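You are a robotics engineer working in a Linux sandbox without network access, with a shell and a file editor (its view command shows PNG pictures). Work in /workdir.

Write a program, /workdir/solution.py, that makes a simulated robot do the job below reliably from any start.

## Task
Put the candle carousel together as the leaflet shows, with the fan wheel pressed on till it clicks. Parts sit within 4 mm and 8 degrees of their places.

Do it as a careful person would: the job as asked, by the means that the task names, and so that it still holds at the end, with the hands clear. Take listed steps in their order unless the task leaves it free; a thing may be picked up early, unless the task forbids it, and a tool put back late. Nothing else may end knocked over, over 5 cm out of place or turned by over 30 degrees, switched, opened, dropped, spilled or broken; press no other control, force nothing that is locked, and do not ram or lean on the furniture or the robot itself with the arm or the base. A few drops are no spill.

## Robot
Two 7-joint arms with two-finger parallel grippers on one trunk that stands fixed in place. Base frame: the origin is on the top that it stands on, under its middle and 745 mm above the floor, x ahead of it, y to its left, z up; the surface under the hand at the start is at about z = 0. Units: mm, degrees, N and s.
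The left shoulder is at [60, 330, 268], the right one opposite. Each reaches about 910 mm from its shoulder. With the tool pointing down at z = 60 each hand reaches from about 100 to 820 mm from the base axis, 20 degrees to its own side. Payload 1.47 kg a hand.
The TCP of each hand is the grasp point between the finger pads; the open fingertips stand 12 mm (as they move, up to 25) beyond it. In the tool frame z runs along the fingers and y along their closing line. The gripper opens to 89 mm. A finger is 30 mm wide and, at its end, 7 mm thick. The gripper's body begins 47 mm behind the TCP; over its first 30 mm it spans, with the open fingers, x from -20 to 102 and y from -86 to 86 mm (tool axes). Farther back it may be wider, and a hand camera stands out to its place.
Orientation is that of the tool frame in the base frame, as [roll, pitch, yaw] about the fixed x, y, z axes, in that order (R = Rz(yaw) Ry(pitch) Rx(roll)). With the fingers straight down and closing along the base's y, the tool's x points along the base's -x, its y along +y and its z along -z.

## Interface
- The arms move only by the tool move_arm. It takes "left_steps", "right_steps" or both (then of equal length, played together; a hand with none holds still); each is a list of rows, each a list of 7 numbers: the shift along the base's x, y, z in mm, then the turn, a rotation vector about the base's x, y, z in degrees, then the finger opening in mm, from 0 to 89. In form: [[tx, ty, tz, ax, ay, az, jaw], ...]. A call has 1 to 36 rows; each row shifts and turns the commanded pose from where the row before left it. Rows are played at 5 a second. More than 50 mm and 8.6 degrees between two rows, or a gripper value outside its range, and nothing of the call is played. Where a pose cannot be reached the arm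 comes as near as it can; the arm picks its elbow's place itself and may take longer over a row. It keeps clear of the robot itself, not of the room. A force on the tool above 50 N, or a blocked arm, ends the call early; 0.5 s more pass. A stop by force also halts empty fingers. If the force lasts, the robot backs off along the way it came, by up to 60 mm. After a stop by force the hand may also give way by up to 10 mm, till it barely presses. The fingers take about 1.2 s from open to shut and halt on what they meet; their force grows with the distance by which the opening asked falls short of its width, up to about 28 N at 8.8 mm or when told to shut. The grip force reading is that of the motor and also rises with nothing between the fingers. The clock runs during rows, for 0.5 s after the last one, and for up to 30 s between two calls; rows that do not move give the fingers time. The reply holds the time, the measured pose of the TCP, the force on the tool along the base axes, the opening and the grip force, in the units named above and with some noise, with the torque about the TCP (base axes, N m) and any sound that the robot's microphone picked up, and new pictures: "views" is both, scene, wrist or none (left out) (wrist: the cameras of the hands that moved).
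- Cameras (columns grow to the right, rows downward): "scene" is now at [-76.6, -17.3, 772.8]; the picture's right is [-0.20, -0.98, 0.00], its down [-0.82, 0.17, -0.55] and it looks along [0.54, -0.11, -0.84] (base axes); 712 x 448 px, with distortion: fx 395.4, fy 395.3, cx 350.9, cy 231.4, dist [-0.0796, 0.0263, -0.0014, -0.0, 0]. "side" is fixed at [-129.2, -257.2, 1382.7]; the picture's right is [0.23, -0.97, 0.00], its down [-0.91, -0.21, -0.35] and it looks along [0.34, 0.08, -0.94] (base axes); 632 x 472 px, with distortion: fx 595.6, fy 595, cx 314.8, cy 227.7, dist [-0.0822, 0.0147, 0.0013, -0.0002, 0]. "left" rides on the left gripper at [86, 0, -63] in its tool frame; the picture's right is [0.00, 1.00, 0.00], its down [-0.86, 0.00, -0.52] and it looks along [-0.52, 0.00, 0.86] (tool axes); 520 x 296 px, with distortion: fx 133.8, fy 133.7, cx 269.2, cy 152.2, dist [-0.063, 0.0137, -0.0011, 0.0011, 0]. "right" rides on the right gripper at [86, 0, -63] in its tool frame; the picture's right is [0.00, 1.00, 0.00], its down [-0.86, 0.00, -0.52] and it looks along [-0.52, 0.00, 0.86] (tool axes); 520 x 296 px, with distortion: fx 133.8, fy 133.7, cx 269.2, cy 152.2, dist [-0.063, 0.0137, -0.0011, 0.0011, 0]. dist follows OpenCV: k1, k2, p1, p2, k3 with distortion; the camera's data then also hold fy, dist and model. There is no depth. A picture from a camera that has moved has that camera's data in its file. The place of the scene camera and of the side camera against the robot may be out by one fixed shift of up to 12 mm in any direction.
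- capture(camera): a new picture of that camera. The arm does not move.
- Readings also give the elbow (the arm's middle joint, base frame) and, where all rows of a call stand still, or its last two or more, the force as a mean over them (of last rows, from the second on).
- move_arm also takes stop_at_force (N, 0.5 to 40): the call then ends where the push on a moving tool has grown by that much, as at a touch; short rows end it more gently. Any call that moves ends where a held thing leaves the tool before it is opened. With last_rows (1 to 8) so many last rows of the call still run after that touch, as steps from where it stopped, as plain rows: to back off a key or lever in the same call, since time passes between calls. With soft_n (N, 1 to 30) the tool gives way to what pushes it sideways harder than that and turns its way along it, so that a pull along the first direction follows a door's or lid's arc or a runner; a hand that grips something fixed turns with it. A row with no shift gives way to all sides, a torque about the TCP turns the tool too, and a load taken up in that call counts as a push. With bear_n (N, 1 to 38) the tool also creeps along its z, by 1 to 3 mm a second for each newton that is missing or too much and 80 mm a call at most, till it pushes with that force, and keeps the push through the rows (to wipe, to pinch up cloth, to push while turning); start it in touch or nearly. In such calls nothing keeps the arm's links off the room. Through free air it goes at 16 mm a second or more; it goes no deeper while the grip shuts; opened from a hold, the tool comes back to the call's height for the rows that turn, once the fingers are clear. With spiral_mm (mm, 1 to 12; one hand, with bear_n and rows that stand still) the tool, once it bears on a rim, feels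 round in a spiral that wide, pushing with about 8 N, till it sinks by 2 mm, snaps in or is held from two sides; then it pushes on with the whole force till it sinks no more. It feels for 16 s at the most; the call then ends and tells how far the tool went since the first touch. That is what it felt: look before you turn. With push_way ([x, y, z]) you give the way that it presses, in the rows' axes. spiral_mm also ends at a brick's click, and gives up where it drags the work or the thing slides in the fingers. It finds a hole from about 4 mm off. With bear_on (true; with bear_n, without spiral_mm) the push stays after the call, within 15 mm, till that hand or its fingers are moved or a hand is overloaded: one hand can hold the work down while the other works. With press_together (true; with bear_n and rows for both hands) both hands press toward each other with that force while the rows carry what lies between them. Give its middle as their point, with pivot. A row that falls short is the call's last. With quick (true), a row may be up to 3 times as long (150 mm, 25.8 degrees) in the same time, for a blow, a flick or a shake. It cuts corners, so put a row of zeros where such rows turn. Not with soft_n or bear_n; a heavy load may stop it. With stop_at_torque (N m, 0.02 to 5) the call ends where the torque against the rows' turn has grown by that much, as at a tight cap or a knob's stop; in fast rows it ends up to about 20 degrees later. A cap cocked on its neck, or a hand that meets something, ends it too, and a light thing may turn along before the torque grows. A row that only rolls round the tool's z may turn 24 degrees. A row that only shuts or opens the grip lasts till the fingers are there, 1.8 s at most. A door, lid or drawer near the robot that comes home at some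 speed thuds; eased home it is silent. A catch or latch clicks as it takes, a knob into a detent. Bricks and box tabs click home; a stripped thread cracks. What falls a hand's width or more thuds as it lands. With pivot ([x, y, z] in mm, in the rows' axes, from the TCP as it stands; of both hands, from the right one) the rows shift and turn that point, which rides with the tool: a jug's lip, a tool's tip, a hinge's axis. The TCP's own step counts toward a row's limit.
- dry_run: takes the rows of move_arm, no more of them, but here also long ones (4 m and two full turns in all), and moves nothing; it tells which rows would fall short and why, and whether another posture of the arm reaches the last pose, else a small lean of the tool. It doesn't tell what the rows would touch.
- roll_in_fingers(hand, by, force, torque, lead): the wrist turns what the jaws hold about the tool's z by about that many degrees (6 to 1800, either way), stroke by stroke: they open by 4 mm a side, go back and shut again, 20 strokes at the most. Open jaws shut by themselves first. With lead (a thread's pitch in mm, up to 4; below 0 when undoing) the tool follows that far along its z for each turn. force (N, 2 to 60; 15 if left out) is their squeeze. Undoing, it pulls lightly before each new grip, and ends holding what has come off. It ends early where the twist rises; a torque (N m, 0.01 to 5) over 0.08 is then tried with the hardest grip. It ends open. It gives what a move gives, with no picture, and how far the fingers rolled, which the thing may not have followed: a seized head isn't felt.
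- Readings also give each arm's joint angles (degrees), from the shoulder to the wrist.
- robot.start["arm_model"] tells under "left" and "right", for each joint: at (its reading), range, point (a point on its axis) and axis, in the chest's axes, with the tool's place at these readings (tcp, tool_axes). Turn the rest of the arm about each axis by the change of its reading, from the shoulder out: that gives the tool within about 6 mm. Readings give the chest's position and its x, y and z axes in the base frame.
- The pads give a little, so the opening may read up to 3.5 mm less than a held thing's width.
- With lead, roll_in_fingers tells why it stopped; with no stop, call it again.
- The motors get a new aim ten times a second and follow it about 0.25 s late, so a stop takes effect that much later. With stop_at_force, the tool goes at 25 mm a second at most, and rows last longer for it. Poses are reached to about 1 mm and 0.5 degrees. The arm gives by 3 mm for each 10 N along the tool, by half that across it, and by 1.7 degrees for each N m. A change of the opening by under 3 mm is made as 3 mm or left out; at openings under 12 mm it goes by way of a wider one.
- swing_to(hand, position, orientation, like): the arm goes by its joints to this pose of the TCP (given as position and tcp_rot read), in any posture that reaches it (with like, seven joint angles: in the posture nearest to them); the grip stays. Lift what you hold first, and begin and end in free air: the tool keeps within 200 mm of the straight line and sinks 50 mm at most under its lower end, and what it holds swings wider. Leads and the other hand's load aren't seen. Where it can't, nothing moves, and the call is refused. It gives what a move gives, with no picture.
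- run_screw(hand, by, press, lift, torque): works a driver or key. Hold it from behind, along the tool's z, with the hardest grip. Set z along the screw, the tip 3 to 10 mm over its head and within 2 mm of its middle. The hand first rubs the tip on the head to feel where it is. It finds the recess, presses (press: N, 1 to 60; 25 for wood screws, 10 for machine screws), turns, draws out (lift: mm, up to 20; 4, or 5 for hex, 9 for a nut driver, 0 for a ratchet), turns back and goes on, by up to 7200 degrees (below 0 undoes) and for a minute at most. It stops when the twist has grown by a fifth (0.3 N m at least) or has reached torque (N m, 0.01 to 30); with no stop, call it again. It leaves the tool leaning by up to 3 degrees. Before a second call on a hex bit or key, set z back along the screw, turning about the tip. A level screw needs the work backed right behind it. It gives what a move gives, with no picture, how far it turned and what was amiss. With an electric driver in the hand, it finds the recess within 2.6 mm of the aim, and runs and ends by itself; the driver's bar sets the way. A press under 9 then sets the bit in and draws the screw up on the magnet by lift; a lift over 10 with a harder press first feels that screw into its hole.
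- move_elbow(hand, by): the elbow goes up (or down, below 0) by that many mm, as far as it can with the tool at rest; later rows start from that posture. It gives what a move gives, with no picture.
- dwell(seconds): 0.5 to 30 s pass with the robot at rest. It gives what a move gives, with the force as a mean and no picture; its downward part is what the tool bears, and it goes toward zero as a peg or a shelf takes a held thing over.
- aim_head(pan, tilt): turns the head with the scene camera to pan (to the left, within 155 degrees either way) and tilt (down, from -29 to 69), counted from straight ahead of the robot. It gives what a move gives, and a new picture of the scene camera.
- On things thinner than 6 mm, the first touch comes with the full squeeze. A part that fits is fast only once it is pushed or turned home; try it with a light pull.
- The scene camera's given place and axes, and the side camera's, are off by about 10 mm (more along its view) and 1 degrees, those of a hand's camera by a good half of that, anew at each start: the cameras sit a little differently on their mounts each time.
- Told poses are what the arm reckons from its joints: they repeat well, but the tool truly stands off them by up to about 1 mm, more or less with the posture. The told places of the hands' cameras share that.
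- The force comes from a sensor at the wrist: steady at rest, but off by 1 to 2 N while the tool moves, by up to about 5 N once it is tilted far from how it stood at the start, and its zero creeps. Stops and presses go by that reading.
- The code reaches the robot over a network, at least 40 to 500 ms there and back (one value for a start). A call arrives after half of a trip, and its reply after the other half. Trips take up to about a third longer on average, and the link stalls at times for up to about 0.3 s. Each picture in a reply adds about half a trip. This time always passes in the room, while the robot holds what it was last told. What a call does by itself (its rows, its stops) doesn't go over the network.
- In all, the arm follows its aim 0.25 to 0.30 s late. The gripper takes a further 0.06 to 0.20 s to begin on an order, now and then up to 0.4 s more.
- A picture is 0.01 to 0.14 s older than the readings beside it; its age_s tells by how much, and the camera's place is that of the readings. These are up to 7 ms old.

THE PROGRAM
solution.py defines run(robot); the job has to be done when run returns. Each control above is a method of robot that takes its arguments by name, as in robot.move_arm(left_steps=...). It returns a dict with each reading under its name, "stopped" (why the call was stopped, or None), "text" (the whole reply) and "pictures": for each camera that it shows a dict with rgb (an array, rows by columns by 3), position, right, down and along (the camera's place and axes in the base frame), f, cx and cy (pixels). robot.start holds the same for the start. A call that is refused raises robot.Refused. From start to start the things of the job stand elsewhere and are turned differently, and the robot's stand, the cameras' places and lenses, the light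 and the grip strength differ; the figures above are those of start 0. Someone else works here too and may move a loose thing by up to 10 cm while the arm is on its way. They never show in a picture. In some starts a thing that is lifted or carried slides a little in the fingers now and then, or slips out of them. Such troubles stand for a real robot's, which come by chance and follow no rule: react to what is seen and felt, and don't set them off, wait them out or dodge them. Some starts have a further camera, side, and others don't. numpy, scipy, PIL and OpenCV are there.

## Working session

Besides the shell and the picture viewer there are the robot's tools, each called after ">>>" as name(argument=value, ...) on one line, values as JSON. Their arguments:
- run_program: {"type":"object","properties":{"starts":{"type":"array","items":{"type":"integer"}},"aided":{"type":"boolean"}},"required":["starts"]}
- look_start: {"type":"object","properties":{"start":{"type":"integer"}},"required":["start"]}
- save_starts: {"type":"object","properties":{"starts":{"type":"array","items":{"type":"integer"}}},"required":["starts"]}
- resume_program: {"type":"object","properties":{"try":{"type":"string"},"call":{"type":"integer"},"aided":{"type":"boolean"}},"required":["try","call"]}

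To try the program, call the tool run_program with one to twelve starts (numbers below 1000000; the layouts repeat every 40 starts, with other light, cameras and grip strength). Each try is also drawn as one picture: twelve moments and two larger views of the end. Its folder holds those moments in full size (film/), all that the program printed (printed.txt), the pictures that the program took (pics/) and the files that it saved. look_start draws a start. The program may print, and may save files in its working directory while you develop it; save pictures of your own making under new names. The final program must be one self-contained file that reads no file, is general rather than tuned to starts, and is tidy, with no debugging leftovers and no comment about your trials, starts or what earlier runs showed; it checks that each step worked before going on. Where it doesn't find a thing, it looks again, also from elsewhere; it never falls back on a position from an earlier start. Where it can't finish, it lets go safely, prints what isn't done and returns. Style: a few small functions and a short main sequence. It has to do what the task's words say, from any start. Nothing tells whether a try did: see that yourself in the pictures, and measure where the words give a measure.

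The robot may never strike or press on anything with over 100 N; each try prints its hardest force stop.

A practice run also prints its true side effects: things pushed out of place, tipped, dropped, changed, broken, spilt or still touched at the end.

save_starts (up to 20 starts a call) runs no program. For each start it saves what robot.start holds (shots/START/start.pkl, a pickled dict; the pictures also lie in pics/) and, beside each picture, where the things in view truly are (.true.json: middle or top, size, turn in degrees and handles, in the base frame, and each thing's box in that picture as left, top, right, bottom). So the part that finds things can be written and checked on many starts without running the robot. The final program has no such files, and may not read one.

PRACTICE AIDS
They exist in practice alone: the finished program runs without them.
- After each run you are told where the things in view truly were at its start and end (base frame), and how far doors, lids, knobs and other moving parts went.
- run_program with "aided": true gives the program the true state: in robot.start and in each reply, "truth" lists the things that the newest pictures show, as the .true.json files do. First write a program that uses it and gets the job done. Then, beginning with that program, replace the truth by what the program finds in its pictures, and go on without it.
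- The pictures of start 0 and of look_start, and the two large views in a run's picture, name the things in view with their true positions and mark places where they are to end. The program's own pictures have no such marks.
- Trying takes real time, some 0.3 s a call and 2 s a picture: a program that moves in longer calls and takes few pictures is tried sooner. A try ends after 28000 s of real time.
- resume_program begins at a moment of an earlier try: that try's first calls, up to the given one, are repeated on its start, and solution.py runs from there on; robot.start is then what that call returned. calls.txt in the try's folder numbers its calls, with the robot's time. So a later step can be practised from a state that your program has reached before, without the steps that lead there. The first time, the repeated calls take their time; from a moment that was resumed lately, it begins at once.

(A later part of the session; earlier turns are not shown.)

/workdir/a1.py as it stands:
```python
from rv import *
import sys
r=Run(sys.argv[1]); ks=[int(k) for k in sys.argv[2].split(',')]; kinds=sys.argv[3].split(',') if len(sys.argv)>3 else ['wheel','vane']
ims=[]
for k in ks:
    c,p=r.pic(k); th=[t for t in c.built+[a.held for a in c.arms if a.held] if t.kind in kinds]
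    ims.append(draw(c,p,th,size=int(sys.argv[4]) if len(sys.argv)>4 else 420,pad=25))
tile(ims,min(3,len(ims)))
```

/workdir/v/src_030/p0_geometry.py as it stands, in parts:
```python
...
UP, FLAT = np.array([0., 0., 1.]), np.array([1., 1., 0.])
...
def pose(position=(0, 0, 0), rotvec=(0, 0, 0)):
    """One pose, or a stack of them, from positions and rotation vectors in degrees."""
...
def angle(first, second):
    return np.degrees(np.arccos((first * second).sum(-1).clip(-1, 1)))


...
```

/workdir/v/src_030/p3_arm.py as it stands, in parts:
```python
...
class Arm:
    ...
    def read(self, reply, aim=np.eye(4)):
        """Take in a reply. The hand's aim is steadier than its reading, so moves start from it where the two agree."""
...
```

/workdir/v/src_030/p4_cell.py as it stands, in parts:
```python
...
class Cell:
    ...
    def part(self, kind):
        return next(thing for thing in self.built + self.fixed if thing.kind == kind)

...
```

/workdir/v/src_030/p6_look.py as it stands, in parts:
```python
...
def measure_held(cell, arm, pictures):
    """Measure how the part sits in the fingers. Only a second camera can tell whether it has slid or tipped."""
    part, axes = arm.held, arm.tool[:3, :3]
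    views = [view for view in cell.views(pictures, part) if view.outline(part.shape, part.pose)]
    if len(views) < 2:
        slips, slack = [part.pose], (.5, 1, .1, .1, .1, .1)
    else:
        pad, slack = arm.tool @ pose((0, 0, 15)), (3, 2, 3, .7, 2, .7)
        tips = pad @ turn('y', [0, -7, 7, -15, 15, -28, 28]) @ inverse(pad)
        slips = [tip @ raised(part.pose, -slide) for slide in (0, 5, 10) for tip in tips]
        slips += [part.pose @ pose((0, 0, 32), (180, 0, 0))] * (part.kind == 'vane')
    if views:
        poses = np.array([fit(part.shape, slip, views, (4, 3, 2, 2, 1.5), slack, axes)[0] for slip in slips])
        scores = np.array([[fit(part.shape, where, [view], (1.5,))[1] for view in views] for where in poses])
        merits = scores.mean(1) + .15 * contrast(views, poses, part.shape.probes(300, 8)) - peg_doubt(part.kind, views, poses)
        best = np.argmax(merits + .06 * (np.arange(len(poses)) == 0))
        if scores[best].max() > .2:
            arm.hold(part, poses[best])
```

```bash
cd /workdir && export OMP_NUM_THREADS=1; grep -n -E "^ ?(71[0-9]|75[0-3]|78[5-9]) " runs/030_start64/trace.txt | cut -c1-200 | head -60; grep -n "hold.* 1[78][0-9]\.[0-9]* .*TRUTH\|hold.*-1[78][0-9]\.[0-9]* .*TRUTH" runs/0{29,30}_*/trace.txt | grep -E "w(10|9|11|1)\." | cut -c1-200; cat src/p2_vision.py
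```

```text
669: 712 1164     take L vane[ 395.4 -312.   264.5   74.    80.7  141.9] s0.75 cost 3.2 w10 tip[32.2 -0.  15.6] z[ 0.2  0.  -1. ] lean 78
670: 716 1169       picture 150 L [ 424.2 -233.8  248.3  144.4  -74.8  -77.1] TRUTH [ 0.6 -0.2 -0.9] tilt 88/87
671: 717 1171       picture 151 R [ 395.3 -317.6  274.    74.3   80.9  142.4] TRUTH [ 0.6  0.1 -0.8] tilt 88/88
672: 717 1172       hold R w10.0 [ -1.8  -0.2   8.3 179.6   0.3  -0.1] TRUTH [ 2.4  0.3 -9.2] tilt 88/92
673: 717 1172       measure_held R -> 
674: 717 1172       fit take [ 0.1  0.7  0.5  0.3 -0.2  2.7] 0.49
675: 717 1172       !! take the vane is not where it was
676: 717 1172     !! hand_over the vane is not where it was
677: 717 1172   !! mount the vane is not where it was
678: 717 1172 mount vane
679: 717 1172   hover R vane
680: 717 1172   hand_over R vane
681: 717 1173     put_down R
702: 752 1228       picture 155 R [ 443.8 -426.1  249.2  -74.4  -84.1  -37.9] TRUTH [0.4 1.3 0.2] tilt 101/101
703: 753 1230       picture 156 L [ 480.1 -356.   296.6 -154.8   77.3   92.2] TRUTH [ 0.1  1.5 -0.1] tilt 101/101
704: 753 1231       hold L w10.0 [  0.4   1.5   7.1 180.   -0.2  -0.2] TRUTH [-0.3 -0.  -7.2] tilt 101/78
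705: 753 1231       measure_held L -> 
706: 753 1231       fit take [-0.2 -0.7 -0.1  0.7 -0.3  0.1] 0.54
707: 753 1231       !! take the vane is not where it was
708: 753 1231     !! hand_over the vane is not where it was
709: 753 1231   !! mount the vane is not where it was
710: 753 1231 mount vane
711: 753 1231   hover L vane
712: 753 1231   hand_over L vane
713: 753 1232     put_down L
735: 785 1287     take R vane[ 458.2 -314.5  235.9 -103.1  -37.3  176.3] s0.67 cost 2.4 w10 tip[27.  -0.  15.1] z[ 0.  0. -1.] lean 100
736: 788 1292       picture 160 R [ 419.2 -392.2  238.6  -77.1   37.3   -3.7] TRUTH [ 0.8 -0.4 -0.6] tilt 100/100
737: 789 1293       picture 161 L [ 470.8 -310.6  227.1  103.2   37.3   -3.7] TRUTH [ 1.  -0.2 -0.5] tilt 100/100
738: 789 1294       hold L w10.0 [-0.3  0.2  0.2 -0.   0.4  0.2] TRUTH [ 1.3 -0.3 -0.7] tilt 100/101
739: 789 1294       measure_held L -> 
740: 789 1294       fit take [ 0.  -0.  -0.   0.2 -0.2 -0.1] 0.69
runs/029_start19/trace.txt:594: 656  996     hold L w9.9 [ -0.5  -0.3  -6.  180.   -0.4   0.5] TRUTH [-2.  -0.2  8. ] tilt 3/180
runs/030_start64/trace.txt:672: 717 1172       hold R w10.0 [ -1.8  -0.2   8.3 179.6   0.3  -0.1] TRUTH [ 2.4  0.3 -9.2] tilt 88/92
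runs/030_start64/trace.txt:704: 753 1231       hold L w10.0 [  0.4   1.5   7.1 180.   -0.2  -0.2] TRUTH [-0.3 -0.  -7.2] tilt 101/78
runs/030_start69/trace.txt:735: 777 1300       hold R w10.0 [  0.4   0.4   2.  176.3   1.  -34.9] TRUTH [-1.2  0.2 -5.3] tilt 94/83


# ---------------------------------------------------------------- pictures

def colour_features(rgb):
    red, green, blue = np.moveaxis(np.log(np.maximum(rgb, 0) + 6), -1, 0)
    return np.stack([green - red - (blue - red) / 3, blue - red, red], -1)


def colour_shares(rgb, table_colour):
    """How much each pixel looks like each colour. Small dim spots are holes, and pale spots amid gold are glints."""
    features = colour_features(rgb) - table_colour
    likely = np.array([(1 + (((features - middle) / spread) ** 2).sum(-1) / 6) ** -4.5 / np.prod(spread)
                       for middle, spread in np.array(list(COLOURS.values()), np.float32)])
    shares = likely / likely.sum(0)
    light = rgb.sum(-1).clip(0) + 10
    around = cv2.morphologyEx(light, cv2.MORPH_CLOSE, cv2.getStructuringElement(cv2.MORPH_ELLIPSE, (17, 17)))
    shares[0] = np.maximum(shares[0], np.clip(2.4 - 3 * light / around, 0, 1))
    glints = np.minimum(2 * cv2.blur(shares[GOLD], (5, 5)), shares[WHITE] + shares[WOOD])
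    shares[GOLD] = np.maximum(shares[GOLD], glints * (cv2.blur(shares[WOOD], (15, 15)) < .3))
    return shares


def pick(image, pixels, outside):
    """The image's values at these pixels."""
    x, y = np.moveaxis(np.round(pixels).astype(int), -1, 0)
    inside = (x >= 0) & (y >= 0) & (x < image.shape[1]) & (y < image.shape[0])
    return np.where(inside, image[y * inside, x * inside], outside)


class Picture:
    """A hand camera's picture, freed of distortion, with each pixel's share of each colour."""

    def __init__(self, data, arm):
        self.arm, self.tool, self.width = arm, arm.tool, arm.width
        self.told = np.eye(4)
        self.told[:3] = np.c_[data['right'], data['down'], data['along'], placed(arm.tool, EYE[None])[0]]
        self.focus = np.array([data['f'], data.get('fy', data['f'])])
        self.centre = np.array([data['cx'], data['cy']])
        self.size = data['rgb'].shape[1::-1]
        lens = np.r_[np.c_[np.diag(self.focus), self.centre], [[0, 0, 1]]]
        maps = cv2.initUndistortRectifyMap(lens, np.array(data.get('dist', np.zeros(5))), None, lens, self.size, cv2.CV_32FC1)
        self.rgb = cv2.remap(np.ascontiguousarray(data['rgb'], np.uint8), *maps, cv2.INTER_CUBIC, borderMode=cv2.BORDER_REPLICATE)
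        if arm.table_colour is None:
            arm.table_colour = self.table_colour()
        shares = (255 * colour_shares(cv2.GaussianBlur(np.float32(self.rgb), (0, 0), .5), arm.table_colour)).astype(np.uint8)
        self.shares = np.array([*shares, *(cv2.dilate(share, np.ones((3, 3))) for share in shares)])

    def table_colour(self):
        """The greenest of the large areas before the robot is the table."""
        pixels, _ = self.project(np.mgrid[100:420:4, -300:300:4, 0:1].reshape(3, -1).T)
        x, y = pixels[pick(self.hand_depths(), pixels, 0) > 1e3].round().astype(int).T
        features = colour_features(cv2.blur(np.float32(self.rgb), (3, 3))[y, x])
        features = features[abs(features[:, 0] - np.percentile(features[:, 0], 80)) < .04]
        return np.percentile(features, [50, 70, 50], axis=0).diagonal().astype(np.float32)

    def camera(self):
        return self.told @ self.arm.mount_error

    def project(self, points):
        """Pixels and depths of points."""
        seen = local(self.camera(), points)
        return seen[..., :2] / np.maximum(seen[..., 2:], 1) * self.focus + self.centre, seen[..., 2]

    def hand_depths(self):
        depths = np.full(self.size[::-1], 1e4, np.float32)
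        for pixels, depth in zip(*self.project(placed(self.tool, hand_corners(self.width).reshape(-1, 8, 3)))):
            if depth.min() > 5:
                cv2.fillConvexPoly(depths, cv2.convexHull(pixels.round().astype(np.int32)), 20)
        return cv2.erode(depths, np.ones((3, 3)))

    def edges(self, pixels, normals, colours, reach):
        """How far out along each normal the likeliest edge of that colour lies, and how clear it is."""
        band = 2 + int(reach / 1.5)
        offsets = np.arange(-2 * reach - band - 1, 2 * reach + band + 1.5) / 2
        x, y = np.moveaxis(pixels[:, None] + offsets[:, None] * normals[:, None], -1, 0).astype(np.float32)
        profile = cv2.remap(np.float32(self.rgb), x, y, cv2.INTER_LINEAR, borderMode=cv2.BORDER_REPLICATE)
        slope = length(np.roll(profile, 1, 1) - np.roll(profile, -1, 1)) / (length(profile).mean(1, keepdims=True) + 40)
        rows = y.clip(0, self.size[1] - 1) + np.float32(colours[:, None] * self.size[1])
        total = cv2.remap(self.shares.reshape(-1, self.size[0]), x, rows, cv2.INTER_LINEAR).cumsum(1) / (255. * band)
        at = np.arange(band + 1, len(offsets) - band - 1)
        inside, outside = total[:, at - 1] - total[:, at - band - 1], total[:, at + band + 1] - total[:, at + 1]
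        before, here, after = slope[:, at - 1], slope[:, at], slope[:, at + 1]
        clear = np.tanh(here / .08) * np.sqrt(inside + .01) * (1 - .7 * outside) * (here >= np.maximum(before, after))
        best = np.arange(len(x)), (clear * here ** .25 / (1 + (offsets[at] / reach) ** 2)).argmax(1)
        fine = (after - before)[best] / np.maximum(2 * here - before - after, 1e-4)[best] / 4
        return offsets[at][best[1]] + fine.clip(-.25, .25), clear[best]


class View:
    """A picture with the depth and colour that the known things give each pixel."""

    def __init__(self, picture, things, table=None):
        self.picture = picture
        nearest = np.full(picture.size[::-1], 8e4, np.float32)
        for thing in things:
            pixels, depth = picture.project(thing.points())
            shown = (depth > 20) & ((pixels > 0) & (pixels < np.array(picture.size) - 1)).all(1)
            codes = np.float32(8 * depth.round() + thing.shape.skin_colours)
            halves = (.8 * thing.shape.spacing * picture.focus[0] / depth + .6).astype(int).clip(1, 8)
            for half in np.unique(halves[shown]):
                layer, these = np.full_like(nearest, 8e4), shown & (halves == half)
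                np.minimum.at(layer, tuple(pixels[these].round().astype(int).T[::-1]), codes[these])
                nearest = np.minimum(nearest, cv2.erode(layer, np.ones((2 * half + 1,) * 2)))
        self.depths = np.minimum(nearest // 8 + 5, picture.hand_depths())
        expected = np.where(nearest < 8e4, nearest % 8, TABLE).astype(int)
        plain = (expected != WHITE) & ((nearest < 8e4) | self.sees(table))
        self.usual = np.where(plain, np.take_along_axis(picture.shares, expected[None], 0)[0].clip(64), np.uint8(255))

    def sees(self, table):
        """Which pixels look at the table."""
        mask = np.full(self.depths.shape, table is None, np.uint8)
        if table is not None:
            pixels, depth = self.picture.project(np.linspace(table, np.roll(table, 1, 0), 60).reshape(-1, 3))
            cv2.fillConvexPoly(mask, cv2.convexHull(pixels[depth > 5].round().astype(np.int32)), 1)
        return mask > 0

    def outline(self, shape, where):
        """Visible points on the shape's colour borders: place, pixel, outward normal and colour."""
        picture = self.picture
        corners = placed(where, shape.corners)
        pixels, depth = picture.project(corners)
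        low, high = (limit.reduceat(np.c_[pixels, depth], shape.ends[:-1]) for limit in (np.minimum, np.maximum))
        shown = np.flatnonzero((low[:, 2] > 15) & (low[:, :2] < picture.size).all(1) & (high[:, :2] > 0).all(1))
        if not len(shown):
            return None
        origin = np.maximum(low[shown, :2].min(0) - 3, 0)
        extent = np.minimum(high[shown, :2].max(0) + 3, picture.size) - origin
        canvas = np.full((3 * extent[::-1] + 2).astype(int), -1, np.int8)
        eye = local(where, picture.camera()[None, :3, 3])[0, 2]
        sides = []
        for piece in shown[np.argsort(-abs(shape.heights[shown] - eye), kind='stable')]:
            drawn = (48 * (pixels[shape.ends[piece]:shape.ends[piece + 1]] - origin)).astype(np.int32)
            hull = cv2.convexHull(drawn, returnPoints=False)[:, 0]
            cv2.fillConvexPoly(canvas, drawn[hull], int(shape.colours[piece]), shift=4)
            hull = hull + shape.ends[piece]
            sides.append(np.c_[hull, np.append(hull[1:], hull[0]), 0 * hull + shape.colours[piece]])
        first, second, colours = np.concatenate(sides).T
        spans = pixels[second] - pixels[first]
        reached = np.append(0, np.cumsum(length(spans)))
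        along = np.interp(np.arange(0, reached[-1] - .1, max(1., reached[-1] / 1500)), reached, np.arange(len(reached)))
        side, part = along.astype(int), along[:, None] % 1
        points = corners[first[side]] * (1 - part) + corners[second[side]] * part
        normals, colours = unit(spans[side, ::-1] * [1, -1]), colours[side]
        pixels, depth = picture.project(points)
        inner, outer = (pick(canvas, 3 * (pixels + way * normals - origin), -2) for way in (-.6, .9))
        keep = (inner == colours) & (outer != colours) & (outer != -2) & (pick(self.depths, pixels, 0) > depth)
        keep &= ((pixels > 3) & (pixels < np.array(picture.size) - 4)).all(1)
        return (points[keep], pixels[keep], normals[keep], colours[keep]) if keep.sum() > 5 else None


def support(views, points, colours):
    """How much better the views agree with things of these colours at these points than with none."""
    logs = np.log(np.arange(25, 281), dtype=np.float32)
    total, weight = 0, 3e-6
    for view in views:
        pixels, depth = view.picture.project(points)
        x, y = (pixels[..., k].round().astype(int).clip(0, view.picture.size[k] - 1) for k in (0, 1))
        seen = (abs(pixels[..., 0] - x) + abs(pixels[..., 1] - y) <= 1) & (depth > 40) & (depth < view.depths[y, x])
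        share, usual = view.picture.shares[colours, y, x], view.usual[y, x]
        trust = seen * (1 - np.minimum(share, usual) / 300) / (depth ** 2 + 1)
        total = total + trust * (logs[share] - logs[usual])
        weight = weight + trust
    return total / weight


FREE, UPRIGHT = np.array([30, 30, 30, 30, 30, 30.]), np.array([30, 30, .01, .01, .01, 30])


def fit(shape, where, views, reaches=(4, 3, 3, 2, 2, 1.5), slack=FREE, axes=np.eye(3), calibrate=False, near=None):
    """Fit a shape's outline to the edges in the views. Returns the pose and how well it fits.

    slack tells how far each shift along the axes, and each turn about them, may stray.
    With calibrate the camera's mount is fitted too. With near, the edges next to that point count most.
    """
    start = where = where @ pose(shape.middle)
    score, arm, frame = 0, views[0].picture.arm, block_diag(axes, axes, np.eye(6))
    for reach in reaches:
        normal = frame * (reach / np.r_[slack, 6, 6, 6, .7, .7, .7]) ** 2 @ frame.T
        pull = normal @ np.r_[step_between(where, start), step_between(arm.mount_error, np.eye(4))]
        merits = []
        for view in views:
            outline = view.outline(shape, where @ pose(-shape.middle))
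            if outline is None:
                continue
            points, pixels, normals, colours = outline
            offset, clear = view.picture.edges(pixels, normals, colours, reach)
            camera = view.picture.camera()
            seen = local(camera, points)
            slope = np.c_[normals, -(normals * seen[:, :2]).sum(1) / seen[:, 2]] * view.picture.focus[0] / seen[:, 2:]
            push = slope @ camera[:3, :3].T
            jacobian = np.c_[push, np.radians(np.cross(points - where[:3, 3], push)),
                             -calibrate * np.c_[slope, np.radians(np.cross(seen, slope))]]
            weight = clear ** 2 / (1 + (offset / (.4 * reach)) ** 2)
            if near is not None:
                spread = 200 + length(points - near) ** 2
                weight *= (spread.min() / spread) ** 2
            normal += jacobian.T @ (jacobian * weight[:, None])
            pull += jacobian.T @ (weight * offset)
            merits.append(clear * np.exp(-offset ** 2 / 1.5))
        if not merits:
            return start @ pose(-shape.middle), 0.
        step = np.linalg.solve(normal, pull)
        where = nudged(where, step[:6])
        if calibrate:
            arm.mount_error = arm.mount_error @ pose(step[6:9], step[9:])
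        score = np.concatenate(merits).sum() / (sum(map(len, merits)) + 10)
    return where @ pose(-shape.middle), score


def contrast(views, poses, probes):
    """How well a shape at these poses is filled with its colours, with little of them around it and none of it under the table."""
    points, colours = placed(poses[:, None], probes[0]), probes[1]
    on, off = np.moveaxis(support(views, points, colours + [[NEARBY], [0]]), 1, 0)
    return (on - .7 * off.clip(-.6) - .7).mean(1) + (points[:, 0, :, 2].min(1) + 3).clip(None, 0) / 10


def guesses(kind, views, low, high, count):
    """Random poses of a thing, standing, lying or anyhow, that put a point of it where its colour is seen."""
    shape = SHAPES[kind]
    main = np.bincount(shape.skin_colours).argmax()
    places = CHANCE.uniform(low, high, (min(int(np.prod(np.subtract(high, low)) / 200), 300000), 3))
    places[:, 2] = low[2] + (places[:, 2] - low[2]) * CHANCE.choice([.15, 1], len(places))
    odds = support(views, places, main + NEARBY) - .2
    best = np.argsort(-odds)[:max(50, (odds > .1).sum())]
    _, cells, crowds = np.unique(places[best] // 25, axis=0, return_inverse=True, return_counts=True)
    odds = odds[best].clip(.01) ** 2 / (crowds[cells] + 5)
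    places = places[CHANCE.choice(best, count, p=odds / odds.sum())]
    yaw, roll, spin = CHANCE.uniform(-180, 180, (3, count))
    roll = np.choose(np.arange(count) % 4, [0, 90 * np.sign(roll), roll, 0])
    poses = turn('z', yaw / 30) if kind in FURNITURE else turn('z', yaw) @ turn('x', roll) @ turn('z', spin * (kind != 'vane'))
    anchors = CHANCE.choice(shape.skin[shape.skin_colours == main], count)
    return shifted(poses, (places - placed(poses, anchors[:, None])[:, 0]) * [1, 1, kind not in FURNITURE])


def rivals(poses, merit):
    """How many better poses there are next to each."""
    return ((cdist(poses[:, :3, 3], poses[:, :3, 3]) < 20) & (merit > merit[:, None])).sum(1)


def search(kind, views, low, high):
    """The likeliest distinct poses of a thing inside a box, best first, found by trial and error."""
    shape, fixed = SHAPES[kind], kind in FURNITURE
    probes = shape.probes(300, (15, 15, 0)) if fixed else shape.probes(60, 8)
    poses = guesses(kind, views, low, high, 100 if fixed else 600)
    merit = contrast(views, poses, probes)
    for size in np.geomspace(.3, .05, 48):
        best = np.argsort(.03 * rivals(poses @ pose(shape.middle), merit) - merit)[:max(50, int(.93 * len(merit)))]
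        poses, merit = poses[best], merit[best]
        steps = CHANCE.normal(0, size, (len(poses), 6)) * (CHANCE.random((len(poses), 6)) < .5)
        steps *= np.repeat([.6 * shape.radius, 40], 3) * ([1, 1, 0, 0, 0, .3] if fixed else 1)
        tried = nudged(poses @ pose(shape.middle), steps) @ pose(-shape.middle)
        gain = contrast(views, tried, probes) - merit
        poses[gain > 0], merit = tried[gain > 0], merit + gain.clip(0)
    order = np.argsort(-merit)
    return poses[order[rivals(poses[order] @ pose(shape.middle), merit[order]) == 0]]


def peg_doubt(kind, views, poses):
    """Only its peg tells which way up a vane is: how clearly the views lack it at these poses."""
    if kind != 'vane':
        return 0
    peg = SHAPES[kind].skin[SHAPES[kind].skin[:, 2] < 5]
    return -.12 * support(views, placed(poses, peg), WOOD).mean(1).clip(None, 0)


def examine(kind, where, views):
    """Fit a thing near this pose, trying its lookalikes. Returns the thing, with how sure it is."""
    shape, fixed = SHAPES[kind], kind in FURNITURE
    views = sorted(views, key=lambda view: length(local(view.picture.camera(), placed(where, shape.middle[None]))[0] * [2, 2, 1]))
    starts = where @ pose(shape.middle) @ LOOKALIKES.get(kind, turn('x', [0, 180])) @ pose(-shape.middle)
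    reaches, slack, count = ((14, 9, 6, 4, 3, 2, 1.5), UPRIGHT, 12) if fixed else ((4, 3, 3, 2, 2, 1.5), FREE, 4)
    poses, scores = map(np.array, zip(*(fit(shape, start, views[:count], reaches, slack) for start in starts)))
    sure = scores + contrast(views, poses, shape.probes(300, (15, 15, 0) if fixed else 8)) / 2
    sure += .06 * (poses[:, 2, 2] > .98) - peg_doubt(kind, views, poses)
    return Thing(kind, poses[sure.argmax()], sure.max())


def overlap(thing, other):
    """The share of a thing's surface that lies where the other thing is."""
    return (cKDTree(other.points()).query(thing.points(), distance_upper_bound=4)[0] < 4).mean()


def find(kinds, pictures, known, table, low, high):
    """As many of the listed things as the pictures show in a box, the surest first."""
    found, kinds = [], list(kinds)
    for needed in (.65, .45, .25):
        views = [View(picture, known + found, table) for picture in pictures if kinds]
        offers = [examine(kind, where, views) for kind in dict.fromkeys(kinds)
                  for where in search(kind, views, low, high)[:kinds.count(kind) + 2]]
        for thing in sorted(offers, key=lambda offer: -offer.sure):
            if thing.sure > needed and thing.kind in kinds and all(overlap(thing, other) < .3 for other in known + found if other.kind in KIT):
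                found.append(thing)
                kinds.remove(thing.kind)
    return found


def find_table(pictures):
    """The corners of the table top."""
    grid = np.moveaxis(np.mgrid[-100:1000:5, -900:900:5, 0:1][..., 0], 0, -1)
    votes = 0
    for picture in pictures:
        pixels, depth = picture.project(grid)
        votes = votes + (pick(picture.shares[TABLE], pixels, 0) > 170) * (depth > 50)
    mask = cv2.morphologyEx(np.uint8(votes > 1), cv2.MORPH_OPEN, np.ones((5, 5)))
    _, labels, sizes, _ = cv2.connectedComponentsWithStats(mask)
    top = grid[mask * (sizes[labels, 4] > 1000) > 0]
    return np.c_[cv2.boxPoints(cv2.minAreaRect(np.float32(top[:, :2]))), np.zeros(4)]
```

```bash
cd /workdir && export OMP_NUM_THREADS=1; python a1.py 030_start64 150,151,155,156 vane 400; cp v/m.png v/m2.png; sed -n 715,745p runs/030_start69/trace.txt | cut -c1-200; sed -n 585,610p runs/029_start19/trace.txt | cut -c1-200; grep -n "vane" src/p1_shapes.py; sed -n '/^def vane/,/^def /p' src/p1_shapes.py
```

```text
 754 1259       levelled vane[ 326.8 -290.4   -4.4   56.4  -23.5  -19.2] s-0.63 -> vane[ 326.8 -290.4   -4.4   56.4  -23.5  -19.2] s-0.63
 754 1260       find vane vane[338.4 -48.4 168.   -0.   -0.  150. ] s1.00 vane[373.  -48.4 168.    0.   -0.   30. ] s1.00 finial[ 506.5  373.5   -0.9   -2.    15.8 -142. ] s0.56 -> vane[ 360.1 -311.7 
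 754 1260       levelled vane[ 360.1 -311.7   32.   147.8   -5.   -72.4] s0.73 -> vane[ 360.1 -311.7   32.   147.8   -5.   -72.4] s0.73
 758 1265       picture 160 R [ 390.3 -366.2  129.8  180.    29.9  -15.7] 
 760 1267       picture 161 R [ 365.4 -378.1  129.4 -179.8   30.  -115.5] 
 760 1267       levelled vane[ 359.6 -311.    31.4  148.6   -5.9  -72.3] s0.83 -> vane[ 359.6 -311.    31.4  148.6   -5.9  -72.3] s0.83
 760 1267      -> vane[ 359.6 -311.    31.4  148.6   -5.9  -72.3] s0.83
 760 1267    -> vane[ 359.6 -311.    31.4  148.6   -5.9  -72.3] s0.83
 760 1267   is_seated vane[ 359.6 -311.    31.4  148.6   -5.9  -72.3] s0.83 -> False
 760 1267   pick_up vane[ 359.6 -311.    31.4  148.6   -5.9  -72.3] s0.83 vane
 760 1271     plan_pick vane[ 359.6 -311.    31.4  148.6   -5.9  -72.3] s0.83 vane -> cost 12.9 w10 tip[-15.7   0.   18.9] z[-0.2  0.   1. ] lean 8 R
 760 1271     take R vane[ 359.6 -311.    31.4  148.6   -5.9  -72.3] s0.83 cost 12.9 w10 tip[-15.7   0.   18.9] z[-0.2  0.   1. ] lean 8
 764 1275       picture 162 R [ 359.3 -303.5   99.6  172.5    4.1  -73.7] 
 764 1275       fit take [ 0.4 -0.4  0.1 -0.  -0.  -0.5] 0.70
 767 1278       hold R w10.0 [ 0.4  0.9 -0.4 23.7 -0.2 -3.7] TRUTH [-0.6  0.6 -3.2] tilt 167/170
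 768 1281   hover R vane
 768 1281   hand_over R vane
 772 1292     take L vane[414.3 121.2 273.4 179.4 -81.  103.3] s0.83 cost 3.1 w10 tip[27.  -0.  13.8] z[ 0.  0. -1.] lean 99
 776 1297       picture 163 L [395.  203.6 286.9   0.5  80.8 -76.9] TRUTH [-0.8  0.6 -3.2] tilt 94/99
 777 1298       picture 164 R [ 415.3  114.3  264.  -179.7  -70.8  102.6] TRUTH [-0.8  0.6 -3.3] tilt 94/99
 777 1300       hold R w10.0 [  0.4   0.4   2.  176.3   1.  -34.9] TRUTH [-1.2  0.2 -5.3] tilt 94/83
 777 1300       measure_held R -> 
 777 1300       fit take [-0.1  0.4  0.2  2.4  0.9  0.6] 0.45
 777 1300       !! take the vane is not where it was
 777 1300     !! hand_over the vane is not where it was
 777 1300   !! mount the vane is not where it was
 777 1300 mount vane
 777 1300   hover R vane
 777 1300   hand_over R vane
 777 1303     put_down R
 787 1319     !! hand_over the other hand cannot take the vane
 644  978   hover L vane
 650  988     SHORT R [-3.  -5.2 -0.8 -0.1  0.  -0.1] [ 19.3  54.5   5.4  20.9  32.9 137.3  56.3]
 650  988     !! travel no free way for the right hand
 654  992     watchers L [344.  -18.2 206.5 179.9   0.  -88.9] -> L R
 655  993     picture 132 L [344.  -18.  234.4 179.9   0.1 -88.8] TRUTH [-2.5 -0.5  2. ] tilt 3/0
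 656  995     picture 133 R [463.4 -72.7 353.6 180.   45.  -34.2] TRUTH [-2.5 -0.5  2. ] tilt 3/0
 656  995     carousel by wheel [ 1.  -0.  -0.5]
 656  995     fit register [-0.   0.1  0.  -0.  -0.   0. ] 0.69
 656  996     fit register [-0.  -0.2 -0.  -0.  -0.   0. ] 0.42
 656  996     hold L w9.9 [ -0.5  -0.3  -6.  180.   -0.4   0.5] TRUTH [-2.  -0.2  8. ] tilt 3/180
 656  996     measure_held L -> 
 656  996   hand_over L vane
 656  999     put_down L
 662 1012       stopped: move_arm stopped in row 16 (left hand): the force on the tool changed by as much as was asked; the commanded pose now lies on the row's line, as far along as t
 664 1013     !! hand_over the other hand cannot take the vane
 664 1013   !! mount the other hand cannot take the vane
 664 1013 mount vane
 664 1013   locate vane
 664 1013     look_closer vane[ 386.  -482.8    7.4  -78.5   -3.1 -175.6] s0.48
 670 1019       picture 134 R [ 355.5 -510.9  123.8 -179.7   30.   -25. ] 
 674 1022       picture 135 R [ 324.6 -512.6  124.3  179.8   30.1 -145. ] 
 674 1022       levelled vane[ 386.9 -484.5    3.4  -74.7   -3.7 -175.9] s0.61 -> vane[ 386.9 -484.5    3.4  -74.7   -3.7 -175.9] s0.61
 674 1022      -> vane[ 386.9 -484.5    3.4  -74.7   -3.7 -175.9] s0.61
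 674 1022    -> vane[ 386.9 -484.5    3.4  -74.7   -3.7 -175.9] s0.61
 674 1022   is_seated vane[ 386.9 -484.5    3.4  -74.7   -3.7 -175.9] s0.61 -> False
 674 1022   pick_up vane[ 386.9 -484.5    3.4  -74.7   -3.7 -175.9] s0.61 vane
85:def vane_pieces():
130:    'vane': Shape(vane_pieces(), 2.),
136:KIT = {'turntable': 1, 'wheel': 1, 'crown': 1, 'candle': 3, 'post': 3, 'vane': 6, 'fir': 1, 'snowman': 1, 'bell': 1, 'finial': 1}
145:    'vane': pose((0, 0, 3)) @ np.r_[turn('x', range(0, 360, 45)), turn('x', range(0, 360, 90)) @ turn('z', 180)] @ pose((0, 0, -3)),
def vane_pieces():
    blade = slab('wood', [(48, -8), (95.5, -18.5), (102, -13.5), (102, 13.5), (95.5, 18.5), (48, 8)], -1, 1)
    return [block('wood', (-3.6, 3.6), (-2.3, 2.3), (0, 10)), block('wood', (-6, 50), (-5, 5), (10, 22)),
            *posed(pose((0, 0, 16), (30, 0, 0)), blade)]


def wheel_pieces():
```

View /workdir/v/m2.png

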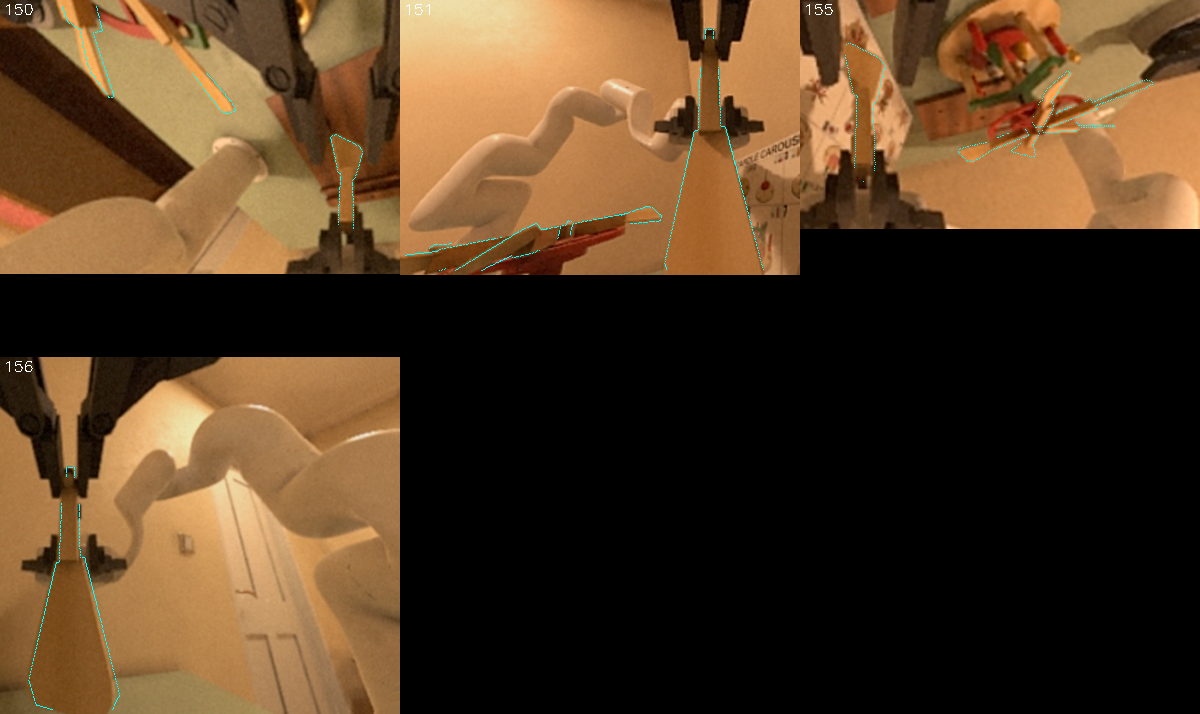

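```bash
cd /workdir && python - <<'E'
p='src/p6_look.py'; s=open(p).read()
s=s.replace("""        slips += [part.pose @ pose((0, 0, 32), (180, 0, 0))] * (part.kind == 'vane')
""","""        if part.kind == 'vane' and angle(part.pose[:3, 2], UP) < 10:  # Over its seat it shows which way up it is.
            slips.append(part.pose @ pose((0, 0, 32), (180, 0, 0)))
""")
open(p,'w').write(s)
E
./build.sh; cat src/p0_geometry.py src/p1_shapes.py
```

```text
1841 solution.py
"""Put the candle carousel together.

Every part has a shape model. The hand cameras find it and fit that shape to their
pictures; a grasp is chosen that is free both where the part lies and where it goes.
The part is measured again in the fingers, felt into its hole, and checked by eye.
Units are mm, degrees and N. A pose is a 4 x 4 matrix in the robot's base frame.
"""
import collections
import functools
import itertools

import cv2
import numpy as np
from scipy.linalg import block_diag
from scipy.spatial import cKDTree
from scipy.spatial.distance import cdist
from scipy.spatial.transform import Rotation

UP, FLAT = np.array([0., 0., 1.]), np.array([1., 1., 0.])
CHANCE = np.random.default_rng(0)


class Trouble(Exception):
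    """A step did not work; its part has to be looked for and tried again."""


class NoWay(Trouble):
    """No free way leads a hand to its goal."""


def attempt(action, *arguments):
    """Carry out an action. Returns whether it worked."""
    try:
        action(*arguments)
    except Trouble as trouble:
        print('Trouble:', trouble)
        return False
    return True


# ---------------------------------------------------------------- geometry

def pose(position=(0, 0, 0), rotvec=(0, 0, 0)):
    """One pose, or a stack of them, from positions and rotation vectors in degrees."""
    position, rotvec = np.broadcast_arrays(np.array(position, float), np.array(rotvec, float))
    result = np.zeros(position.shape[:-1] + (4, 4))
    turns = Rotation.from_rotvec(np.radians(rotvec).reshape(-1, 3)).as_matrix()
    result[..., :3, :3] = turns.reshape(position.shape + (3,))
    result[..., :3, 3] = position
    result[..., 3, 3] = 1
    return result


def turn(axis, degrees):
    return pose(rotvec=np.multiply.outer(degrees, np.eye(3)['xyz'.index(axis)]))


def ring(radius, height, angles):
    return turn('z', angles) @ pose((radius, 0, height))


def shifted(poses, offset):
    result = np.array(poses, float)
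    result[..., :3, 3] += offset
    return result


def raised(poses, height):
    return shifted(poses, height * UP)


def backed(tools, distance):
    return shifted(tools, -distance * tools[..., :3, 2])


def nudged(poses, step):
    """Shift poses by step[:3] and turn them about their own origin by step[3:]."""
    result = pose(rotvec=step[..., 3:]) @ poses
    result[..., :3, 3] = poses[..., :3, 3] + step[..., :3]
    return result


def step_between(start, end):
    """The step that nudges start into end."""
    turns = end[..., :3, :3] @ np.swapaxes(start[..., :3, :3], -1, -2)
    rotvec = Rotation.from_matrix(turns.reshape(-1, 3, 3)).as_rotvec(degrees=True)
    return np.concatenate([end[..., :3, 3] - start[..., :3, 3], rotvec.reshape(turns.shape[:-1])], -1)


def apart(first, second):
    return length(first[..., :3, 3] - second[..., :3, 3])


def likeness(poses, other, distance):
    """1 for the same pose, fading over this distance and some 15 degrees."""
    return np.exp(-(apart(poses, other) / distance) ** 2 - 7 * ((poses - other)[..., :3, :3] ** 2).sum((-1, -2)))


def angle(first, second):
    return np.degrees(np.arccos((first * second).sum(-1).clip(-1, 1)))


def bearing(vectors):
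    return np.degrees(np.arctan2(vectors[..., 1], vectors[..., 0]))


def placed(poses, points):
    """Points given in the frame of each pose, in the outer frame."""
    return points @ np.swapaxes(poses[..., :3, :3], -1, -2) + poses[..., None, :3, 3]


def local(poses, points):
    """Points given in the outer frame, in the frame of each pose."""
    return (points - poses[..., None, :3, 3]) @ poses[..., :3, :3]


def length(vectors):
    return np.linalg.norm(vectors, axis=-1)


def unit(vectors):
    return vectors / (length(vectors)[..., None] + 1e-9)


def inverse(poses):
    return np.linalg.inv(poses)


def pointing_down(yaw, tilt=0):
    """Tool orientation: camera toward yaw, fingers tilted toward the camera's side."""
    return turn('z', yaw) @ turn('x', 180) @ turn('y', tilt)


# ---------------------------------------------------------------- shapes
# A shape is a list of convex pieces; a piece is a colour and a stack of rings of points.

def turned(colour, *profile, at=(0, 0, 0)):
    """A round piece from (height, radius) pairs."""
    angles = np.linspace(0, 2 * np.pi, 20 if max(r for _, r in profile) < 24 else 72, endpoint=False)
    return colour, np.array([np.c_[r * np.cos(angles), r * np.sin(angles), h + 0 * angles] for h, r in profile]) + at


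def slab(colour, outline, low, high):
    return colour, np.array([np.c_[outline, np.full(len(outline), z)] for z in (low, high)], float)


def block(colour, x, y, z):
    return slab(colour, [(x[0], y[0]), (x[1], y[0]), (x[1], y[1]), (x[0], y[1])], *z)


def hole(radius, x, y, z):
    return turned('dark', (0, radius), at=(x, y, z))


def posed(where, *pieces):
    return [(colour, placed(where, rings)) for colour, rings in pieces]


def round_about(count, *pieces):
    return [piece for k in range(count) for piece in posed(turn('z', 360 * k / count), *pieces)]


def skin(rings, spacing):
    """Points all over the surface of a piece."""
    ends = rings[[0, -1]].mean(1, keepdims=True) + 0 * rings[:1]
    grid = np.concatenate([ends[:1], rings, ends[1:]])
    grid = np.concatenate([grid, grid[:, :1]], 1)
    for _ in range(2):
        counts = (length(np.diff(grid, axis=0)).max(1) / spacing).astype(int) + 1
        grid = np.concatenate([np.linspace(a, b, n + 1) for a, b, n in zip(grid, grid[1:], counts)]).swapaxes(0, 1)
    points = grid.reshape(-1, 3)
    return points[np.unique(np.round(points / spacing), axis=0, return_index=True)[1]]


class Shape:
    def __init__(self, pieces, spacing=3.):
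        self.spacing = spacing
        self.corners = np.concatenate([rings.reshape(-1, 3) for _, rings in pieces])
        self.ends = np.cumsum([0] + [rings.size // 3 for _, rings in pieces])
        self.heights = np.array([rings[..., 2].mean() for _, rings in pieces])
        self.colours = np.array([list(COLOURS).index(colour) for colour, _ in pieces])
        skins = [skin(rings, spacing) for _, rings in pieces]
        self.skin = np.concatenate(skins)
        self.skin_colours = np.repeat(self.colours, [len(points) for points in skins])
        self.middle = (self.corners.min(0) + self.corners.max(0)) / 2
        self.radius = length(self.corners - self.middle).max()

    def probes(self, count, spread):
        """Points on the shape and points just off it, and the colour that each of them has or lacks."""
        on = CHANCE.choice(len(self.skin), count)
        around = self.skin[CHANCE.choice(len(self.skin), 99 * count)] + CHANCE.normal(0, spread, (99 * count, 3))
        gap, nearest = cKDTree(self.skin).query(around)
        off = np.flatnonzero((gap > 4) & (gap < 11))[:count]
        return np.array([self.skin[on], around[off]]), self.skin_colours[np.array([on, nearest[off]])]


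# Middle and spread of each colour: greenness, blueness and brightness against the table's.
COLOURS = {
    'dark': ((-.05, -.2, -1.7), (.15, .5, .4)),
    'table': ((0, -.1, -.1), (.02, .15, .35)),
    'white': ((-.09, -.1, .1), (.025, .14, .4)),
    'wood': ((-.085, -.6, .1), (.025, .2, .4)),
    'tray': ((-.22, -.72, -.3), (.035, .22, .4)),
    'red': ((-.72, -1.35, -.1), (.2, .45, .4)),
    'green': ((.38, -.15, -.9), (.13, .22, .4)),
    'gold': ((.12, -1.45, -.1), (.1, .4, .45)),
}
TABLE, WHITE, WOOD, GOLD = 1, 2, 3, 7
NEARBY = len(COLOURS)  # Added to a colour's number: that colour within a pixel.
FURNITURE = 'base', 'rack', 'tray', 'leaflet'

BASE_TOP, DISC_TOP = 18., 28.5
POST_RING, CANDLE_RING, FIGURE_RING, VANE_RING = 64., 83., 30.5, 20.


def vane_pieces():
    blade = slab('wood', [(48, -8), (95.5, -18.5), (102, -13.5), (102, 13.5), (95.5, 18.5), (48, 8)], -1, 1)
    return [block('wood', (-3.6, 3.6), (-2.3, 2.3), (0, 10)), block('wood', (-6, 50), (-5, 5), (10, 22)),
            *posed(pose((0, 0, 16), (30, 0, 0)), blade)]


def wheel_pieces():
    rim = slab('red', [(56, -4.9), (56, 4.9), (63.8, 5.6), (63.8, -5.6)], -4.6, 0)
    socket = block('dark', (VANE_RING - 4.15, VANE_RING + 4.15), (-3.15, 3.15), (0, 0))
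    spoke = posed(turn('z', 30), block('red', (29, 57), (-2, 2), (-4.7, -.9)))
    return [turned('red', (-25, 12), (-14.5, 12)), turned('red', (-14.5, 30), (0, 30)), hole(4, 0, 0, 0),
            *round_about(36, rim), *round_about(6, socket, *spoke)]


SHAPES = {
    'leaflet': Shape(posed(pose((0, 0, 5.6), (0, 30.4, 0)), *(block('white', (0, 1), (y, y + 70), (z, z + 78))
                                                              for y in range(-210, 210, 70) for z in range(0, 312, 78))), 8.),
    'stand': Shape([block('white', (5, 200), (-212, 212), (0, 6))], 8.),
    'rack': Shape([block('tray', (-144, 125), (-14, 257), (0, 8.5)), block('tray', (-144, 125), (-14, 12), (8.5, 26.5)),
                   block('tray', (-144, 125), (37.5, 45), (8.5, 26.5)), turned('tray', (8.5, 22), (26, 22), at=(-70, 184, 0))], 5.),
    'tray': Shape([block('tray', (-124.5, 124.5), (-110.5, 110.5), (0, 22))], 5.),
    'robot': Shape([turned('dark', (0, 70), (130, 70)), turned('dark', (130, 35), (700, 35)),
                    *(turned('white', (0, 65), (200, 65), at=(60, y, 0)) for y in (-330, 330))], 8.),
    'base': Shape([turned('wood', (3, 100), (BASE_TOP, 100)), hole(5, 0, 0, BASE_TOP),
                   *round_about(3, hole(5, POST_RING, 0, BASE_TOP), turned('gold', (.9, 13.3), at=(-CANDLE_RING, 0, BASE_TOP)),
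                                hole(7.2, -CANDLE_RING, 0, BASE_TOP + 1))], 5.),
    'turntable': Shape([turned('wood', (0, 3), (1.5, 4.5), (15.5, 4.5)), turned('red', (15.5, 48), (DISC_TOP, 48)),
                        turned('wood', (DISC_TOP, 7), (82, 7), (85, 4)), turned('wood', (85, 4), (159, 4)),
                        *round_about(3, hole(4.1, FIGURE_RING, 0, DISC_TOP))]),
    'fir': Shape([turned('wood', (0, 2.5), (1.5, 4), (8, 4)), turned('tray', (8, 6.5), (14.5, 6.5)),
                  turned('green', (14.5, 13), (31, 8)), turned('green', (31, 10.8), (44, 6)),
                  turned('green', (44, 8), (62, .8))], 2.),
    'snowman': Shape([turned('wood', (0, 2.5), (1.5, 4), (8, 4)),
                      turned('white', (8, 8.5), (12, 11), (19, 12.5), (25, 11), (30, 7)), turned('red', (30, 7.7), (33, 7.7)),
                      turned('white', (33, 7), (38, 9), (43, 7.5), (46, 4)), turned('dark', (46, 8.8), (47.5, 8.8)),
                      turned('dark', (47.5, 5.8), (56, 5.8))], 2.),
    'bell': Shape([turned('wood', (0, 2.5), (1.5, 4), (8, 4)), turned('gold', (8, 13), (11, 13), (16, 10)),
                   turned('gold', (16, 10), (26, 9), (34, 7.8), (38, 6), (41, 3.3)), turned('wood', (41, 3.3), (49, 3.3))], 2.),
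    'post': Shape([turned('wood', (0, 3), (1.5, 4.5), (13.5, 4.5)), turned('wood', (13.5, 9), (25, 9), (28, 6.5)),
                   turned('wood', (28, 6.5), (37, 8.2), (88, 8.2), (96, 6.5)), turned('wood', (96, 6.5), (99, 9), (113.5, 9)),
                   turned('wood', (113.5, 4.5), (125.5, 4.5), (127, 3))]),
    'crown': Shape([turned('green', (-10, 17.5), (0, 17.5)), hole(5.1, 0, 0, 0),
                    *round_about(3, block('green', (0, 76), (-12, 12), (-10, 0)), hole(5.6, POST_RING, 0, 0))]),
    'candle': Shape([turned('red', (0, 5.5), (1.5, 7), (68, 7), (74, 2))]),
    'wheel': Shape(wheel_pieces()),
    'vane': Shape(vane_pieces(), 2.),
    'finial': Shape([turned('gold', (0, 2.3), (1.5, 3.7), (9, 3.7)), turned('gold', (9, 7.8), (13, 7.8), (15, 4.7)),
                     turned('gold', (15, 4.7), (24, 4.7)),
                     turned('gold', (24, 4), (27, 7), (32, 8.5), (37, 7), (40, 3)), turned('gold', (40, 1.8), (49, 1.8))], 2.),
}

KIT = {'turntable': 1, 'wheel': 1, 'crown': 1, 'candle': 3, 'post': 3, 'vane': 6, 'fir': 1, 'snowman': 1, 'bell': 1, 'finial': 1}

TWINS = 'bell', 'finial'  # These look alike from afar.

# Turns and shifts about a shape's middle that a search may take for the right pose.
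LOOKALIKES = {
    'base': turn('z', [0, 30, 60, 90]), 'turntable': turn('z', [0, 30, 60, 90]),
    'leaflet': pose([(x, y, 0) for x in (-30, 0, 30) for y in (-30, 0, 30)]), 'crown': turn('x', [0]), 'tray': turn('x', [0]), 'rack': turn('x', [0]),
    'wheel': np.concatenate([turn('z', [0, 20, 40]), turn('z', [0, 20, 40]) @ turn('x', 180)]),
    'vane': pose((0, 0, 3)) @ np.r_[turn('x', range(0, 360, 45)), turn('x', range(0, 360, 90)) @ turn('z', 180)] @ pose((0, 0, -3)),
}


EYE = np.array([86., 0, -63])  # The hand camera's place in the tool frame.


def tip_reach(jaw):
    """How far the fingertips stand beyond the TCP at this opening."""
    return np.sqrt(61.7 ** 2 - ((jaw - 14) / 2) ** 2) - 37


def hand_boxes(jaw):
    """The gripper as boxes in the tool frame: the spans along x, y and z of each."""
    tip, gap = tip_reach(jaw), jaw / 2
    finger = [((-15.5, 15.5), (gap, gap + 6.5), (tip - 9, tip)), ((-15.5, 15.5), (gap, gap + 12), (tip - 39, tip - 9)),
              ((-14, 14), (gap, gap + 30), (tip - 50, tip - 39)), ((-14, 14), (0, gap + 48), (tip - 85, tip - 50))]
    body = [((-30, 30), (-55, 55), (-80, -47)), ((-38, 38), (-55, 55), (-150, -80)), ((-58, -30), (-25, 25), (-117, -70)),
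            ((30, 110), (-18, 18), (-110, -58)), ((-45, 45), (-45, 45), (-290, -150))]
    return np.array(finger + [(x, (-y[1], -y[0]), z) for x, y, z in finger] + body)


def hand_corners(jaw):
    """The corners of those boxes, eight by eight."""
    return hand_boxes(jaw)[:, [0, 1, 2], np.array(list(itertools.product((0, 1), repeat=3)))].reshape(-1, 3)


@functools.lru_cache(8)
def hand_shape(jaw):
    return Shape([block('dark', *box) for box in hand_boxes(jaw)], 5.)


class Thing:
    def __init__(self, kind, where, sure=1., shape=None):
        self.kind, self.pose, self.sure, self.shape = kind, where, sure, shape or SHAPES[kind]

    def middle(self):
        return placed(self.pose, self.shape.middle[None])[0]

    def points(self):
        return placed(self.pose, self.shape.skin)
```

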